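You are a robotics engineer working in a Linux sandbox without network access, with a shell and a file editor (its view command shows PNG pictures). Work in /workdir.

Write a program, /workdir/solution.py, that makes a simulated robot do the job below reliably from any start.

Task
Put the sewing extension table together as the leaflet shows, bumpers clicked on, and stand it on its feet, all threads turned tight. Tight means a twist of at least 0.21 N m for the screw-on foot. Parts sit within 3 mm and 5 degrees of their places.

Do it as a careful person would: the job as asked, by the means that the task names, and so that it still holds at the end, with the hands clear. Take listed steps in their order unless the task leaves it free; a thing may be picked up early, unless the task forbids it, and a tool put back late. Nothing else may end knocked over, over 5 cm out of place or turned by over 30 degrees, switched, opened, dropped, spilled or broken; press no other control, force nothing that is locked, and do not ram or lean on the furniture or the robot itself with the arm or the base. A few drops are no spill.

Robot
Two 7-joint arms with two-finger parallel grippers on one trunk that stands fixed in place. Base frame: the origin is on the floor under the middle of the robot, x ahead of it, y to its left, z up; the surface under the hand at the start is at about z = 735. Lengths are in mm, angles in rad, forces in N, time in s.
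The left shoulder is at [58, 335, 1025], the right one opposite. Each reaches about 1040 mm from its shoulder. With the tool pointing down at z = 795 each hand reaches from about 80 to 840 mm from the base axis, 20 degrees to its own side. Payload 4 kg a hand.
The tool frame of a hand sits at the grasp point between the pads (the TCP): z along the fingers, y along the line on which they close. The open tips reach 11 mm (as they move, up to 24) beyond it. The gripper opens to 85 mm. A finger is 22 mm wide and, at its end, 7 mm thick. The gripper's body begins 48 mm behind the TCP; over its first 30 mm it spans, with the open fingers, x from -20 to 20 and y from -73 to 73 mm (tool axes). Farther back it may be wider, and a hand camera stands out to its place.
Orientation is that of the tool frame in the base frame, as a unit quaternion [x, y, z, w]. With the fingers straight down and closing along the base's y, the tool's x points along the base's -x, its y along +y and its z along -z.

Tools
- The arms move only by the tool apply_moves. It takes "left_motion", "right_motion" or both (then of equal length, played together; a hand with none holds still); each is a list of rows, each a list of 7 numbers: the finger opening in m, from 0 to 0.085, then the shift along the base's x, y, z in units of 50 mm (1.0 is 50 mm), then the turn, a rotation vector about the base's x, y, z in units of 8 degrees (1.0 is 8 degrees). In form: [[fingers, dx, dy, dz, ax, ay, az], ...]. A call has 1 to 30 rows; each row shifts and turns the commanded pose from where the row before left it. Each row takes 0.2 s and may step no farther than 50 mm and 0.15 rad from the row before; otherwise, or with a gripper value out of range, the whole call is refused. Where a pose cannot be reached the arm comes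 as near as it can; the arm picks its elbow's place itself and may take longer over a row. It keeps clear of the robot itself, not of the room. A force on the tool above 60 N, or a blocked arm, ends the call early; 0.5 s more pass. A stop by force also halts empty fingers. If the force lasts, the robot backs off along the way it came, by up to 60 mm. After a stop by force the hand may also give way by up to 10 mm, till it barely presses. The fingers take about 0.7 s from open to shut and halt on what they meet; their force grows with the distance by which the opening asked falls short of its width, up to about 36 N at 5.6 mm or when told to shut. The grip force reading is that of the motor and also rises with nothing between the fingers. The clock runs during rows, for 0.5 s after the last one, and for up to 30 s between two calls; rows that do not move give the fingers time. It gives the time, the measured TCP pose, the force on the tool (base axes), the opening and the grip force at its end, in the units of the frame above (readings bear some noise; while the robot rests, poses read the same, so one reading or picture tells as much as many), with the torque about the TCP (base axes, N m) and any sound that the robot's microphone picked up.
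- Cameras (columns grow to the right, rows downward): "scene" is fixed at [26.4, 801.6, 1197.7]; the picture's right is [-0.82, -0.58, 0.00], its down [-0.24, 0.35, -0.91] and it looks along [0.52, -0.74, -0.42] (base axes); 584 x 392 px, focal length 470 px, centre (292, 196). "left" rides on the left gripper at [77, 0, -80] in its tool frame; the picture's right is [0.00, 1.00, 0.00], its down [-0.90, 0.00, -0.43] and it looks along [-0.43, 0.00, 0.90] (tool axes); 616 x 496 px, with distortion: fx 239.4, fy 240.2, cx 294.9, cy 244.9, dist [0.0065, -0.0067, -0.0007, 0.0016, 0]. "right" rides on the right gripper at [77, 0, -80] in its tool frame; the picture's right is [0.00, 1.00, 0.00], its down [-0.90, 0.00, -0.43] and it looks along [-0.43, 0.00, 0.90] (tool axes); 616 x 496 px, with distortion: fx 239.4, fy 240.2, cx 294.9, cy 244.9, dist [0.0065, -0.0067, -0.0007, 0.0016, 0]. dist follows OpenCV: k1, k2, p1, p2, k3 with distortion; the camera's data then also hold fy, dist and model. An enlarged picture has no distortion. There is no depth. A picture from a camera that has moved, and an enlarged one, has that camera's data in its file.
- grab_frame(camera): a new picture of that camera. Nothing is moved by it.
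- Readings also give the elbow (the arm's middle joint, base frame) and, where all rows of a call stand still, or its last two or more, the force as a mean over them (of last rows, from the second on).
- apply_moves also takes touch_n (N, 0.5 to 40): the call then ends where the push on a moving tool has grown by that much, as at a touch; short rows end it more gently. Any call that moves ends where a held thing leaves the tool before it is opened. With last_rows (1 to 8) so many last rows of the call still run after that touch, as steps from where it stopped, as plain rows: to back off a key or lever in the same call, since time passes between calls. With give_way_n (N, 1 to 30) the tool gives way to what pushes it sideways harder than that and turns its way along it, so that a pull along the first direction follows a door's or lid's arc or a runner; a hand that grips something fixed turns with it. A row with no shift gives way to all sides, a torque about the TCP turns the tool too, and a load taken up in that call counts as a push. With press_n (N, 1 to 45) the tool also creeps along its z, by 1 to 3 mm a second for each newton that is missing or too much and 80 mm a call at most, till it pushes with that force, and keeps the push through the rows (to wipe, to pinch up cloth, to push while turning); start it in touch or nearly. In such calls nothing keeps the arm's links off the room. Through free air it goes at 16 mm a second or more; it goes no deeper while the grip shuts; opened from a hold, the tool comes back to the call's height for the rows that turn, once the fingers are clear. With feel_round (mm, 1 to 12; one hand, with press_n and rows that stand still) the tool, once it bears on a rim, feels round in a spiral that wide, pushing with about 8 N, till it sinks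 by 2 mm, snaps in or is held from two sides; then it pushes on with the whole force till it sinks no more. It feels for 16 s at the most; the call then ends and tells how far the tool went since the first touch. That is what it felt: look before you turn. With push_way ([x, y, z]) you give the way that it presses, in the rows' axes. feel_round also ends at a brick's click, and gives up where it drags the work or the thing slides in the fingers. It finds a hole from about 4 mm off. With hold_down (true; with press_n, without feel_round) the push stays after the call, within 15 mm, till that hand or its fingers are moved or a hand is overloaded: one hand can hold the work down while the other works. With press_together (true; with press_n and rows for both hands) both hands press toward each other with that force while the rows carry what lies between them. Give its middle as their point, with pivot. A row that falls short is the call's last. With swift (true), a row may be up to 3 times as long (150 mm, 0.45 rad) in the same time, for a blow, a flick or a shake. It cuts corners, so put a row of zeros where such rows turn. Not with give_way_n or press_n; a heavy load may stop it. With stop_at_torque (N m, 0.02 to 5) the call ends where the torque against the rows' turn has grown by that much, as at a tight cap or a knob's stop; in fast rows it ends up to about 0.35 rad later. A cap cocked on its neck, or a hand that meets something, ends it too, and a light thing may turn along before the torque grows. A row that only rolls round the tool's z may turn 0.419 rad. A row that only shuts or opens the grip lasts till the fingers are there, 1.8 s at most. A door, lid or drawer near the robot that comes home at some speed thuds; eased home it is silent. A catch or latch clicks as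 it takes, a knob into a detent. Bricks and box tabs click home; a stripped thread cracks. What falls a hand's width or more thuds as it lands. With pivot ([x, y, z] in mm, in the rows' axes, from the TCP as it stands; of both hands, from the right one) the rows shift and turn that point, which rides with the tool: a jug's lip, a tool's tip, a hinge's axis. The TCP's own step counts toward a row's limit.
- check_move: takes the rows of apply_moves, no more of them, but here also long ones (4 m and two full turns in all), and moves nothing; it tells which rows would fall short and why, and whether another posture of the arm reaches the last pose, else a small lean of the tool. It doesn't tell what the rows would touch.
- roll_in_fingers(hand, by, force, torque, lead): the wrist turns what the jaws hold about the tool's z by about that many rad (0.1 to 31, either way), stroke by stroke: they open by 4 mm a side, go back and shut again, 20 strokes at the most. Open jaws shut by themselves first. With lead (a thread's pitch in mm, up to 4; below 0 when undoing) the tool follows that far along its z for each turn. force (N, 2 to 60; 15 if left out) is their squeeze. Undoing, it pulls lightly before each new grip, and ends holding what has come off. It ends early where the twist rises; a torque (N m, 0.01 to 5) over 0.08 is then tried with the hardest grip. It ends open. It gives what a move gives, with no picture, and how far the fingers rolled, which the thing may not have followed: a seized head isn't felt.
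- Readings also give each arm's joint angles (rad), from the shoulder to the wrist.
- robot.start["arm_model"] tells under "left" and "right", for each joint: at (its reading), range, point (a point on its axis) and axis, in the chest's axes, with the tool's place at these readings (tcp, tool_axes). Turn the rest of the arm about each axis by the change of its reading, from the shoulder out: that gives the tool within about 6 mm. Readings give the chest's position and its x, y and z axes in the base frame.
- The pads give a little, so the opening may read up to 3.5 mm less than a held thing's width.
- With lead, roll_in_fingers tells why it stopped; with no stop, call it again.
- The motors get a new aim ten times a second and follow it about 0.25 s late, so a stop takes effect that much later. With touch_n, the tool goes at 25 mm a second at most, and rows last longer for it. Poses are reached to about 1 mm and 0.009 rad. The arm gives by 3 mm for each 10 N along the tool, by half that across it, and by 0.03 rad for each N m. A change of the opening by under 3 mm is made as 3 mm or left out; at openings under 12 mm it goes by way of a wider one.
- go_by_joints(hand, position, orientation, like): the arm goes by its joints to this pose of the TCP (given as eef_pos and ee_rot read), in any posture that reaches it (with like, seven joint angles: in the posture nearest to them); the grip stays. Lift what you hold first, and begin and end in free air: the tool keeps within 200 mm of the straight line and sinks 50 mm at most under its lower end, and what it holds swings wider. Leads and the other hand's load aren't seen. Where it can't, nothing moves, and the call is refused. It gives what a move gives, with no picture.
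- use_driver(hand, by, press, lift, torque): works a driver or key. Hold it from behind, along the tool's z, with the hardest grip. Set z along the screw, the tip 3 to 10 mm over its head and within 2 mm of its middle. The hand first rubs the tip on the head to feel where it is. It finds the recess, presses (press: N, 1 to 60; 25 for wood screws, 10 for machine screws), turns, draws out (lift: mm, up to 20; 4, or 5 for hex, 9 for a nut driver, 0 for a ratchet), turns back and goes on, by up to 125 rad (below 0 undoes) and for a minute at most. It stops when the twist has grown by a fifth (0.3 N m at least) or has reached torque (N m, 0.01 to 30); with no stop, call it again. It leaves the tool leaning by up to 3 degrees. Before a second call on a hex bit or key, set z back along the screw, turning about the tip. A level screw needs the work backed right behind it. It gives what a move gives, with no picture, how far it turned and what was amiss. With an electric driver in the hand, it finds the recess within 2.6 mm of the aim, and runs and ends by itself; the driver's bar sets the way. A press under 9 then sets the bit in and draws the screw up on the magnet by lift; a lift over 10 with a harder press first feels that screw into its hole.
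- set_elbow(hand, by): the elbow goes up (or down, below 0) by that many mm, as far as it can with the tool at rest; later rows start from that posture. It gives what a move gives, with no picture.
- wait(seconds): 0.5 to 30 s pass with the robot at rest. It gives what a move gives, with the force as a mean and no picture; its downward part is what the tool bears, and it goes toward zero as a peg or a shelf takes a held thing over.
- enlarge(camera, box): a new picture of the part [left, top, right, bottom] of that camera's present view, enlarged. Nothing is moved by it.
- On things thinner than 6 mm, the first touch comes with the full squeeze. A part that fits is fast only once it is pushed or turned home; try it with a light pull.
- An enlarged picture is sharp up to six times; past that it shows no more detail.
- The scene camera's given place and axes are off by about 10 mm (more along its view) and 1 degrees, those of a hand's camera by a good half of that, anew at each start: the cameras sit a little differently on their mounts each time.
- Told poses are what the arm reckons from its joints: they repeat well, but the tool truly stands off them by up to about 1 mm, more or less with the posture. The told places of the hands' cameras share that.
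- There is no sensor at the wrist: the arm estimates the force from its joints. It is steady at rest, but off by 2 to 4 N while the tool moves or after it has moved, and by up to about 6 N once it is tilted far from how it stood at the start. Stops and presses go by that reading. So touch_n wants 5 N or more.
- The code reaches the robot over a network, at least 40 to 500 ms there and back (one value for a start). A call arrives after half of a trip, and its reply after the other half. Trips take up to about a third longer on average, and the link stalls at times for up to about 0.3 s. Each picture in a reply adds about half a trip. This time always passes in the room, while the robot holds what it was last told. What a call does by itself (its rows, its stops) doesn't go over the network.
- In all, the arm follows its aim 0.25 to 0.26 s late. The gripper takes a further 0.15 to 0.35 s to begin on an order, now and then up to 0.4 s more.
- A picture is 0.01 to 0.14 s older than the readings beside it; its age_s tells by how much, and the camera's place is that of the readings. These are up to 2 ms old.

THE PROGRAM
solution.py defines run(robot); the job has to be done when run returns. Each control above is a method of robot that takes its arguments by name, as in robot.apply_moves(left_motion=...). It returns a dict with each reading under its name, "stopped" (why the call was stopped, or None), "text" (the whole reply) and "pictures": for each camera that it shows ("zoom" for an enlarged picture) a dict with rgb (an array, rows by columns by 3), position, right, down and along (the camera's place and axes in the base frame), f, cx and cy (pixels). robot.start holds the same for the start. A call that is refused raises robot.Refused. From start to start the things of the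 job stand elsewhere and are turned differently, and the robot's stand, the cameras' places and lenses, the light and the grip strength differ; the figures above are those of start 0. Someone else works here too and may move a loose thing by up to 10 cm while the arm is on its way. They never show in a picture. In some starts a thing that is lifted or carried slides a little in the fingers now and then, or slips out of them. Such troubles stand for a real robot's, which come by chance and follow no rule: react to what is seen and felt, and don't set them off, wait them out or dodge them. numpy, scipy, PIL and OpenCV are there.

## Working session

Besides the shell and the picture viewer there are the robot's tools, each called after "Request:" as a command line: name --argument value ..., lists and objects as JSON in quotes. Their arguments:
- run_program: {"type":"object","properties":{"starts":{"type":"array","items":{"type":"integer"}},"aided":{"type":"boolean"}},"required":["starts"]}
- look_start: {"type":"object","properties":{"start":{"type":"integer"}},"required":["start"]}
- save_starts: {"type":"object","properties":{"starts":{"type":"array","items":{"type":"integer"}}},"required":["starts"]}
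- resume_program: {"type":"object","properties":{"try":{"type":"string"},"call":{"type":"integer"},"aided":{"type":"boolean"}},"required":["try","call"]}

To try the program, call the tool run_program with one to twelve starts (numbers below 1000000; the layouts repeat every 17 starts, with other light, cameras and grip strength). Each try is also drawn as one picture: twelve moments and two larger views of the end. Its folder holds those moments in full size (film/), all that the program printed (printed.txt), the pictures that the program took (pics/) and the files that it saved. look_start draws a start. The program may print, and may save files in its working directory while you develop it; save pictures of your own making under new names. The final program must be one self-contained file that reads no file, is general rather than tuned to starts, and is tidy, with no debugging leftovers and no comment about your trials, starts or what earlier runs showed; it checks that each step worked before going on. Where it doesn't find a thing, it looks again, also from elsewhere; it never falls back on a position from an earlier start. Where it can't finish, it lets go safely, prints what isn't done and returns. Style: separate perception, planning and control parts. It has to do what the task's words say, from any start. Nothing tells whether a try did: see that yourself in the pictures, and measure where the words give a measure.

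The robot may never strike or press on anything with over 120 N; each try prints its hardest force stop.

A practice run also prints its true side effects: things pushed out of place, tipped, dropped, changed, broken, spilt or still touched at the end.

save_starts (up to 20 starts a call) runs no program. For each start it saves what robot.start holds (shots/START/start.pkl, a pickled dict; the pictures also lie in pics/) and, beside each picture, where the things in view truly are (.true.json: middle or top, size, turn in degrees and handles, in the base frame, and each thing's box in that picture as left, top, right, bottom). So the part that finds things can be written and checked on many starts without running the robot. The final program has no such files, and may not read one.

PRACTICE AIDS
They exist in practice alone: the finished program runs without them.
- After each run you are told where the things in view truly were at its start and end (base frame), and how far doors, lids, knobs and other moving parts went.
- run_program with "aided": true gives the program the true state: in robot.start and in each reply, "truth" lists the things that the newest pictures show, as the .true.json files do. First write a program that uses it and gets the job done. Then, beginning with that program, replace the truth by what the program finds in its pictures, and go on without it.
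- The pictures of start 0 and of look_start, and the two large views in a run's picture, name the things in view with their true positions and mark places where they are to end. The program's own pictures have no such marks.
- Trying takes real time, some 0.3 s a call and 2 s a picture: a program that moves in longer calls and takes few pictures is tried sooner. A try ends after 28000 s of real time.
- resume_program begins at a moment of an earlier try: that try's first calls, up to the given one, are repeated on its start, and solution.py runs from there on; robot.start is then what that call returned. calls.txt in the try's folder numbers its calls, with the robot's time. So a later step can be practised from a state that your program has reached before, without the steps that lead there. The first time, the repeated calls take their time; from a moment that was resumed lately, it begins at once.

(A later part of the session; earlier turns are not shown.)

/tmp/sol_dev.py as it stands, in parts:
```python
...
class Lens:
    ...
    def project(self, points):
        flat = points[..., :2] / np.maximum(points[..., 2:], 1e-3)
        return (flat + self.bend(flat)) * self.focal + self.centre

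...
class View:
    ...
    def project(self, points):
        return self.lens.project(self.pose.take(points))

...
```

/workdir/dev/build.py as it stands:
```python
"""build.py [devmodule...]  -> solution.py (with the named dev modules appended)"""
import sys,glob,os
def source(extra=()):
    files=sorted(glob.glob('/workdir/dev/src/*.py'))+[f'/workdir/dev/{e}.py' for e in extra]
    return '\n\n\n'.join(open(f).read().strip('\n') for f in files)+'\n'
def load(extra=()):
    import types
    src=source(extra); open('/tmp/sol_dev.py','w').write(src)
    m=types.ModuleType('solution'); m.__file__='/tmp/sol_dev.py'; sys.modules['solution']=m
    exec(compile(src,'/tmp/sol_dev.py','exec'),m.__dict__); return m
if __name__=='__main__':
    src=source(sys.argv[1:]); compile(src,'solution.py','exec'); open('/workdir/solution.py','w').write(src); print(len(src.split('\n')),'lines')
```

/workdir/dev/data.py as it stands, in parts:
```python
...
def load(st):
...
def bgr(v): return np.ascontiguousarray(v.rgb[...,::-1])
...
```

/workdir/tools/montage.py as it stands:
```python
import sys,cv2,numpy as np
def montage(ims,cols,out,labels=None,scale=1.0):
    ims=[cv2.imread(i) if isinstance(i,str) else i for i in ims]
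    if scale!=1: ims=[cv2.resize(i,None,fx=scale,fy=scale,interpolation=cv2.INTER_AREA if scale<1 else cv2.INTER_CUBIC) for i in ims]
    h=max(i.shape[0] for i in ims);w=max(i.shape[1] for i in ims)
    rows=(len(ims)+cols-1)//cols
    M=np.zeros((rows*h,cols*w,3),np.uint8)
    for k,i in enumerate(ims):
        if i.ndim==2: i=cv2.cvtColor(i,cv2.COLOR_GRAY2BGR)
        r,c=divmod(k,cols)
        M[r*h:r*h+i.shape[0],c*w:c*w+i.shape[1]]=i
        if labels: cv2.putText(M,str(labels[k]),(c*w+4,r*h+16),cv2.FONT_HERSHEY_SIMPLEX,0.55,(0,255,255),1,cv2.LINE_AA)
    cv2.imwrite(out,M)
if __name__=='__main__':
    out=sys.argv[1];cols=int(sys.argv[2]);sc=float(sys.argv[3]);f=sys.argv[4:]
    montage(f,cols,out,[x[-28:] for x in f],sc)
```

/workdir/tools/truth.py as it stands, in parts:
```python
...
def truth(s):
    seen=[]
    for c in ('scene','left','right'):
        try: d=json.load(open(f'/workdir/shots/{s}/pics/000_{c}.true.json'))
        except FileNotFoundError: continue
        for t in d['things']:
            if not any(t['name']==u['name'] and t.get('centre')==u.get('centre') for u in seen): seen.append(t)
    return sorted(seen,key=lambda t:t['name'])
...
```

```bash
cd /workdir; cat dev/collect.py; cat dev/data.py
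```

```text
import pickle,time,json
np.set_printoptions(precision=2,suppress=True,linewidth=200)
def run(robot):
    import glob,os
    st=int(os.getcwd().split('start')[-1])%17
    import sys; sys.path.insert(0,'/workdir/tools'); from truth import truth
    T=truth(st); left,right=arms=make_arms(robot); scene=Scene(); data=dict(survey=[],calib=[],close=[],truth=T)
    for a in arms: park(scene,a)
    for a,ys in ((left,(480,280,80)),(right,(-330,-130,70))):
        s=np.sign(a.chain.shoulder[1])
        for i,y in enumerate(ys):
            for x in (380,530)[::1-2*(i%2)]:
                p=downward((x,y,1000),-s*Y)
                if i==0: p=p.turned(s*12*DEG*X)
                try: travel(scene,a,p)
                except Setback as e: print('survey',x,y,e); continue
                data['survey'].append((a.side,a.look()))
        park(scene,a)
    print('survey t',left.link.readings['t'])
    for t in T:
        c=np.array(t['centre']); yaw=t['yaw']*DEG
        if 'board' in t['name']: scene.board=Pose((*c[:2],744),turn(Z*(yaw+np.pi/2)))
        elif 'table top' in t['name']: scene.top=Pose((*c[:2],749.5),turn(Z*yaw))
        for k in KINDS:
            if t['name'].endswith(k.name): scene.loose.append(Part(k,Pose(c,turn(Z*yaw))))
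    for a in arms:
        cands=[]
        for i,f in enumerate(circle(12)):
            for tilt in ((0,0),(20,0),(-20,0),(0,20),(0,-20)):
                R=axes(-Z,f)@turn(np.array([*tilt,0])*DEG)
                cam=scene.top.p-R@np.array([-np.sin(.12),0,np.cos(.12)])*265
                p=Pose(cam-R@a.camera.mount.p,R); q=a.chain.reach(p)
                if q is not None and Router(scene,a).room(q)>20: cands.append((p,q))
        ch=[cands[len(cands)//2]]
        while len(ch)<8: ch.append(max(cands,key=lambda c:min(length(c[0].x-d[0].x)+2.5*length(c[0].z-d[0].z) for d in ch)))
        print(a.side,len(cands))
        for p,q in sorted(ch,key=lambda c:c[1][6]):
            try: travel(scene,a,p)
            except Setback as e: print('calib',e); continue
            vs=[a.look()]
            for x,y in STUDS:
                P=scene.top.put((x*.9,y*.9,0))
                if vs[0].sees(P[None])[0]: vs.append(a.look(P,65))
            data['calib'].append((a.side,vs))
        park(scene,a)
    print('calib t',left.link.readings['t'])
    for a in arms:
        for part in sorted(scene.loose,key=lambda p:p.pose.p[1]):
            best=None
            for b in arms:
                for f in ([part.pose.x,-part.pose.x] if part.kind is BRACE else circle(12)):
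                    p=downward((*part.pose.p[:2],744+105+22),f); q=b.chain.reach(p)
                    if q is None or any(b.chain.reach(p.shifted(d*p.y)) is None for d in (-60,60)): continue
                    cost=abs(q[6]-b.joints[6])*20+abs(p.p[1]-b.chain.shoulder[1])
                    if best is None or cost<best[0]: best=(cost,b,p)
            if best is None: print('no hand',part.kind.name,part.pose.p); continue
            if best[1] is not a: continue
            p=best[2]
            if abs(a.opening-45)>2: a.set_fingers(45)
            try: travel(scene,a,p)
            except Setback as e: print('part',part.kind.name,part.pose.p,e); continue
            vs=[]
            for d in (0,-60,60):
                if d: a.move(p.shifted(d*p.y))
                if part.kind is BRACE: vs.append(a.look())
                else: vs.append(a.look(part.pose.p,45))
            data['close'].append((a.side,part.kind.name,part.pose.p,vs))
        park(scene,a)
    print('end t',left.link.readings['t'])
    def plain(o):
        if isinstance(o,View): return dict(rgb=cv2.imencode('.png',o.rgb)[1],lens=vars(o.lens),told=(o.told.p,o.told.R),opening=o.opening,other=(o.other_hand[0].p,o.other_hand[0].R,o.other_hand[1]))
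        if isinstance(o,(list,tuple)): return [plain(x) for x in o]
        return o
    out={k:plain(v) for k,v in data.items()}; out['mount']={a.side:(a.camera.mount.p,a.camera.mount.R) for a in arms}
    pickle.dump(out,open('data.pkl','wb'))
    if st==0:
        for a in arms:
            for x in (170,210,250,290):
                line=''
                for y in range(-300,301,100):
                    c=''
                    for f in (X,Y,-Y):
                        p=downward((x,y,770),f); q=a.chain.reach(p)
                        if q is None: c+='-'; continue
                        d=p.p-a.pose.p; v=turn_of(p.R@a.pose.R.T)
                        r=robot.check_move(**{a.side+'_motion':[a.row(d,v)]})['text']
                        c+='o' if 'every row' in r else 'X'
                        if 'every row' not in r: print(a.side,x,y,r[:230])
                    line+=c+' '
                print(a.side,x,line)
import sys,pickle,time,glob; sys.path.insert(0,'/workdir/dev'); sys.path.insert(0,'/workdir/tools')
import build; S=build.load(); globals().update({k:v for k,v in vars(S).items() if not k.startswith('__')})
from montage import montage
np.set_printoptions(precision=2,suppress=True,linewidth=200)
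def mkview(o,cam):
    v=View.__new__(View); v.rgb=cv2.imdecode(o['rgb'],1); v.lens=Lens.__new__(Lens); vars(v.lens).update(o['lens']); v.camera=cam
    v.told=Pose(*o['told']); v.opening=o['opening']; v.other_hand=(Pose(*o['other'][:2]),o['other'][2]); v.channels={}; return v
def load(st):
    f=sorted(glob.glob(f'/workdir/runs/*_start{st}/data.pkl'))[-1]; d=pickle.load(open(f,'rb')); cams={}
    for s in ('left','right'):
        c=cams[s]=Camera.__new__(Camera); c.mount=Pose(*d['mount'][s]); c.error=Pose(); c.white=np.ones(3,'f4')
    d['cams']=cams
    d['survey']=[mkview(v,cams[s]) for s,v in d['survey']]
    d['calib']=[[mkview(v,cams[s]) for v in vs] for s,vs in d['calib']]
    d['close']=[(k,p,[mkview(v,cams[s]) for v in vs]) for s,k,p,vs in d['close']]
    return d
def bgr(v): return np.ascontiguousarray(v.rgb[...,::-1])
def tr(d,name): return [t for t in d['truth'] if t['name'].endswith(name)]
def yaw(p): return np.degrees(np.arctan2(p.x[1],p.x[0]))
def sh(f): return f'{f.pose.p} z {f.pose.z} m {f.match:.2f} c {f.contrast:.1f} n {f.count} d {f.doubt:.2f}'
def prep(st):
    d=load(st); b=find_board(d['survey']); top=find_top(d['survey'],749.5); tops=[]
    for s,c in d['cams'].items(): tops.append(calibrate(c,top.pose,[g[0] for g in d['calib'] if g[0].camera is c]+[v for v in d['survey'] if v.camera is c]).pose)
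    for v in d['survey']+[v for g in d['calib'] for v in g]: v.channels={}
    d['tops']=tops
    scene=Scene(); scene.top=fit_shape(TOP_SHAPE,top.pose,d['survey'],(8,4,2),ON_A_FLOOR).pose
    f=fit_shape(BOARD_SHAPE,b.pose,d['survey'],(14,8,4,3),ON_A_FLOOR); scene.board=f.pose; d['bfit']=f
    return d,scene
def draw(v,shape,pose,im=None,col=(0,255,255)):
    im=bgr(v) if im is None else im
    P=pose.put(shape.edges(pose.take(v.pose.p))[0])
    for u in v.project(P): cv2.circle(im,tuple(int(round(x*4)) for x in np.clip(u,-999,9999)),3,col,-1,cv2.LINE_AA,2)
    return im
```

```bash
cd /workdir; cat /tmp/surv.py; cat tools/truth.py tools/montage.py; python3 - <<'E'
import sys; sys.path.insert(0,'tools')
from truth import truth
import numpy as np
for s in range(17):
    T=truth(s)
    print('==',s)
    line=''
    for t in T:
        n=t['name']
        if any(k in n for k in ('bumper','brace','leg','foot','table top','board')):
            c=t['centre']
            line+=f" {n.split()[-1][:4]}({c[0]:.0f},{c[1]:.0f},{c[2]:.0f}"+(f",{t['yaw']:.0f}" if n.split()[-1] in('brace','top','board') else '')+")"
    print(line)
E
```

```text
import sys; sys.path.insert(0,'/workdir/dev')
from data import *
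for st in map(int,sys.argv[1:]):
    d,scene=prep(st); V=d['survey']; print('==',st)
    plan=Plan(scene.board,WORK_AREA,2.0)
    for k in KINDS:
        t=time.time(); n=len(k.places); F=find_braces(plan,V) if k is BRACE else find_round_parts(scene,plan,V,k,n)
        T=tr(d,k.name); C=np.array([x['centre'] for x in T]); o=[]
        for j,f in sorted(enumerate(F),key=lambda f:-merit(f[1]))[:n+2]:
            i=length(C-f.pose.p).argmin(); e=f.pose.p-C[i]
            good=length(e)<15
            o.append(f'#{j} {merit(f):.2f}/{f.match:.2f} '+(f'e{length(e):.1f} t{np.degrees(angle_between(f.pose.z,Z)):.0f}/{T[i]["tilt"]:.0f}' if good else 'FALSE'))
            if good: scene.loose.append(Part(k,f.pose))
        print(' ',k.name,len(F),'%.1fs'%(time.time()-t),' | '.join(o))
import json,glob,pickle
def truth(s):
    seen=[]
    for c in ('scene','left','right'):
        try: d=json.load(open(f'/workdir/shots/{s}/pics/000_{c}.true.json'))
        except FileNotFoundError: continue
        for t in d['things']:
            if not any(t['name']==u['name'] and t.get('centre')==u.get('centre') for u in seen): seen.append(t)
    return sorted(seen,key=lambda t:t['name'])
if __name__=='__main__':
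    import sys
    for s in sys.argv[1:]:
        d=pickle.load(open(f'/workdir/shots/{s}/start.pkl','rb'))
        print('==',s,d['left_eef_pos'],d['right_eef_pos'],d['chest position'])
        for t in truth(s):
            ex={k:v for k,v in t.items() if k not in('name','centre','size','yaw','tilt','foot_top_z','box')}
            print('  ',t['name'][-9:],[int(x) for x in t['centre']],[int(x) for x in t['size']] if s=='0' or t['name'] in('assembly board','extension table top') else '',int(t['yaw']),t['tilt'] or '',[int(x) for x in t['foot_top_z']],ex or '')
import sys,cv2,numpy as np
def montage(ims,cols,out,labels=None,scale=1.0):
    ims=[cv2.imread(i) if isinstance(i,str) else i for i in ims]
    if scale!=1: ims=[cv2.resize(i,None,fx=scale,fy=scale,interpolation=cv2.INTER_AREA if scale<1 else cv2.INTER_CUBIC) for i in ims]
    h=max(i.shape[0] for i in ims);w=max(i.shape[1] for i in ims)
    rows=(len(ims)+cols-1)//cols
    M=np.zeros((rows*h,cols*w,3),np.uint8)
    for k,i in enumerate(ims):
        if i.ndim==2: i=cv2.cvtColor(i,cv2.COLOR_GRAY2BGR)
        r,c=divmod(k,cols)
        M[r*h:r*h+i.shape[0],c*w:c*w+i.shape[1]]=i
        if labels: cv2.putText(M,str(labels[k]),(c*w+4,r*h+16),cv2.FONT_HERSHEY_SIMPLEX,0.55,(0,255,255),1,cv2.LINE_AA)
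    cv2.imwrite(out,M)
if __name__=='__main__':
    out=sys.argv[1];cols=int(sys.argv[2]);sc=float(sys.argv[3]);f=sys.argv[4:]
    montage(f,cols,out,[x[-28:] for x in f],sc)
== 0
 boar(530,50,739,-90) top(530,50,778,-90) bump(394,473,743) bump(542,-326,752) foot(377,367,753) foot(489,-389,744) foot(672,410,753) foot(709,-134,750) brac(711,239,745,-84) brac(530,-155,748,1) leg(555,341,767) leg(450,-229,767) leg(473,247,767) leg(398,-301,767)
== 1
 boar(533,55,739,-91) top(533,55,778,-91) bump(354,267,744) bump(537,-344,752) foot(494,407,753) foot(569,-246,753) foot(686,483,744) foot(585,-383,744) brac(535,259,748,-2) brac(531,-150,748,0) leg(703,125,767) leg(433,-278,767) leg(687,317,767) leg(636,-327,767)
== 2
 boar(430,-50,739,-90) top(430,-50,778,-90) bump(292,273,752) bump(317,-428,752) foot(422,145,753) foot(567,-394,753) foot(273,226,753) foot(387,-366,753) brac(587,-6,748,-91) brac(430,-255,748,1) leg(304,376,758) leg(471,-488,758) leg(588,306,767) leg(597,-292,767)
== 3
 boar(436,92,739,-89) top(436,92,778,-89) bump(280,97,752) bump(252,-92,743) foot(396,461,753) foot(600,86,753) foot(455,488,753) foot(492,-300,753) brac(383,310,748,-173) brac(583,-311,748,-86) leg(589,446,767) leg(437,-339,758) leg(591,258,767) leg(275,-58,767)
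== 4
 boar(490,94,739,-91) top(490,94,778,-91) bump(349,158,752) bump(630,7,752) foot(434,541,744) foot(338,-167,753) foot(378,431,753) foot(375,-255,753) brac(494,299,748,-2) brac(486,-111,748,0) leg(545,463,767) leg(346,-24,767) leg(492,445,767) leg(502,-184,767)
== 5
 boar(480,100,739,-90) top(506,54,778,0) bump(606,367,752) bump(494,-160,752) foot(647,216,753) foot(608,-240,753) foot(303,201,750) foot(658,-164,750) brac(480,305,748,-1) brac(480,-105,748,1) leg(586,521,758) leg(478,-289,767) leg(630,470,767) leg(599,-339,758)
== 6
 boar(385,-36,739,-89) top(385,-36,778,-89) bump(231,235,752) bump(261,-279,752) foot(434,251,753) foot(534,-162,753) foot(314,229,753) foot(379,-333,753) brac(507,279,748,92) brac(550,-365,748,74) leg(277,155,767) leg(526,-102,767) leg(255,418,758) leg(349,-250,767)
== 7
 boar(389,85,739,-89) top(400,101,778,-18) bump(246,441,752) bump(525,-273,752) foot(531,494,750) foot(388,-325,749) foot(360,408,753) foot(266,-232,753) brac(387,290,748,0) brac(392,-120,748,2) leg(400,336,767) leg(523,-219,767) leg(340,353,767) leg(358,-167,767)
== 8
 boar(379,99,739,-90) top(460,43,778,180) bump(289,447,752) bump(326,-165,752) foot(446,492,753) foot(536,-268,753) foot(513,532,744) foot(314,-335,744) brac(378,304,748,-1) brac(380,-106,748,1) leg(333,416,767) leg(478,-276,767) leg(400,253,767) leg(260,-199,767)
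== 9
 boar(391,140,739,-88) top(391,140,778,-88) bump(221,215,752) bump(346,-321,743) foot(548,473,753) foot(333,-207,753) foot(482,402,753) foot(525,-125,753) brac(253,468,748,-86) brac(397,-65,748,3) leg(466,538,767) leg(530,109,767) leg(580,522,745) leg(529,14,767)
== 10
 boar(480,150,739,-90) top(480,150,778,-90) bump(573,582,743) bump(636,-289,743) foot(406,573,744) foot(439,-129,753) foot(509,523,753) foot(554,-231,753) brac(480,355,748,-1) brac(327,71,748,-84) leg(618,572,758) leg(679,11,745) leg(378,478,767) leg(396,-201,767)
== 11
 boar(470,39,739,-89) top(470,39,778,-89) bump(543,322,752) bump(577,-218,752) foot(609,394,753) foot(345,-325,753) foot(537,269,753) foot(309,-60,753) brac(367,399,748,96) brac(473,-166,748,2) leg(425,473,758) leg(580,-349,767) leg(609,50,767) leg(593,-309,767)
== 12
 boar(434,51,739,-91) top(434,51,778,-91) bump(274,331,752) bump(477,-193,752) foot(321,307,753) foot(581,-41,753) foot(419,433,753) foot(423,-355,750) brac(436,256,748,-2) brac(432,-154,748,0) leg(484,326,767) leg(276,-8,767) leg(591,154,767) leg(507,-383,745)
== 13
 boar(530,150,739,-90) top(596,105,778,81) bump(709,325,744) bump(533,-237,752) foot(377,232,753) foot(660,-247,753) foot(669,412,753) foot(554,-169,753) brac(367,467,748,-87) brac(368,23,748,92) leg(589,345,767) leg(586,-245,767) leg(479,522,767) leg(603,-169,767)
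== 14
 boar(480,100,739,-90) top(480,100,778,-90) bump(512,487,752) bump(622,-329,743) foot(335,192,753) foot(635,96,753) foot(549,399,753) foot(328,-20,753) brac(431,339,748,179) brac(480,-105,748,1) leg(322,448,767) leg(418,-248,767) leg(636,254,767) leg(343,-148,767)
== 15
 boar(541,-38,739,-91) top(541,-38,778,-91) bump(590,281,752) bump(668,-245,752) foot(366,113,750) foot(391,-182,753) foot(438,323,753) foot(458,-403,753) brac(544,167,748,-2) brac(494,-249,748,7) leg(551,246,767) leg(703,-351,767) leg(705,102,767) leg(393,-324,767)
== 16
 boar(439,57,739,-90) top(439,57,778,-90) bump(605,454,752) bump(352,-293,752) foot(545,340,753) foot(614,-307,750) foot(273,173,753) foot(399,-332,753) brac(440,262,748,-1) brac(596,-14,748,-98) leg(484,387,767) leg(578,-201,767) leg(605,301,767) leg(344,-182,767)
```

View /workdir/start0/pics/000_scene.png

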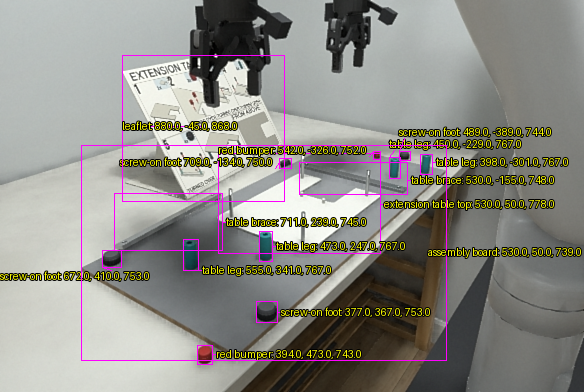

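```bash
cd /workdir; cat > /tmp/cl.py <<'E'
import sys; sys.path.insert(0,'/workdir/dev')
from data import *
ims=[];lab=[]
for st,sel in ((13,lambda k,p:k=='bumper'),(0,lambda k,p:k=='foot' and p[2]<751),(9,lambda k,p:(k=='leg' and p[2]<750) or (k=='foot' and p[1]>450))):
    d=load(st)
    for k,p,vs in d['close']:
        if sel(k,p):
            for v in vs:
                im=bgr(v); h,w=im.shape[:2]
                c=v.project(p[None])[0].astype(int); 
                im=im[max(0,c[1]-150):c[1]+150,max(0,c[0]-150):c[0]+150]
                ims.append(cv2.resize(im,(200,200))); lab.append(f'{st}{k}')
montage(ims,6,'/workdir/view/cl.png',lab)
E
python3 /tmp/cl.py; ls runs; ls view | head -80
```

```text
002_start4
003_start4
004_start4
005_start4
006_start4
007_start4
008_start4
009_start4
010_start106
010_start21
010_start38
010_start55
010_start72
010_start89
011_start0
011_start13
011_start6
011_start9
cl.png
m.png
m2.png
```

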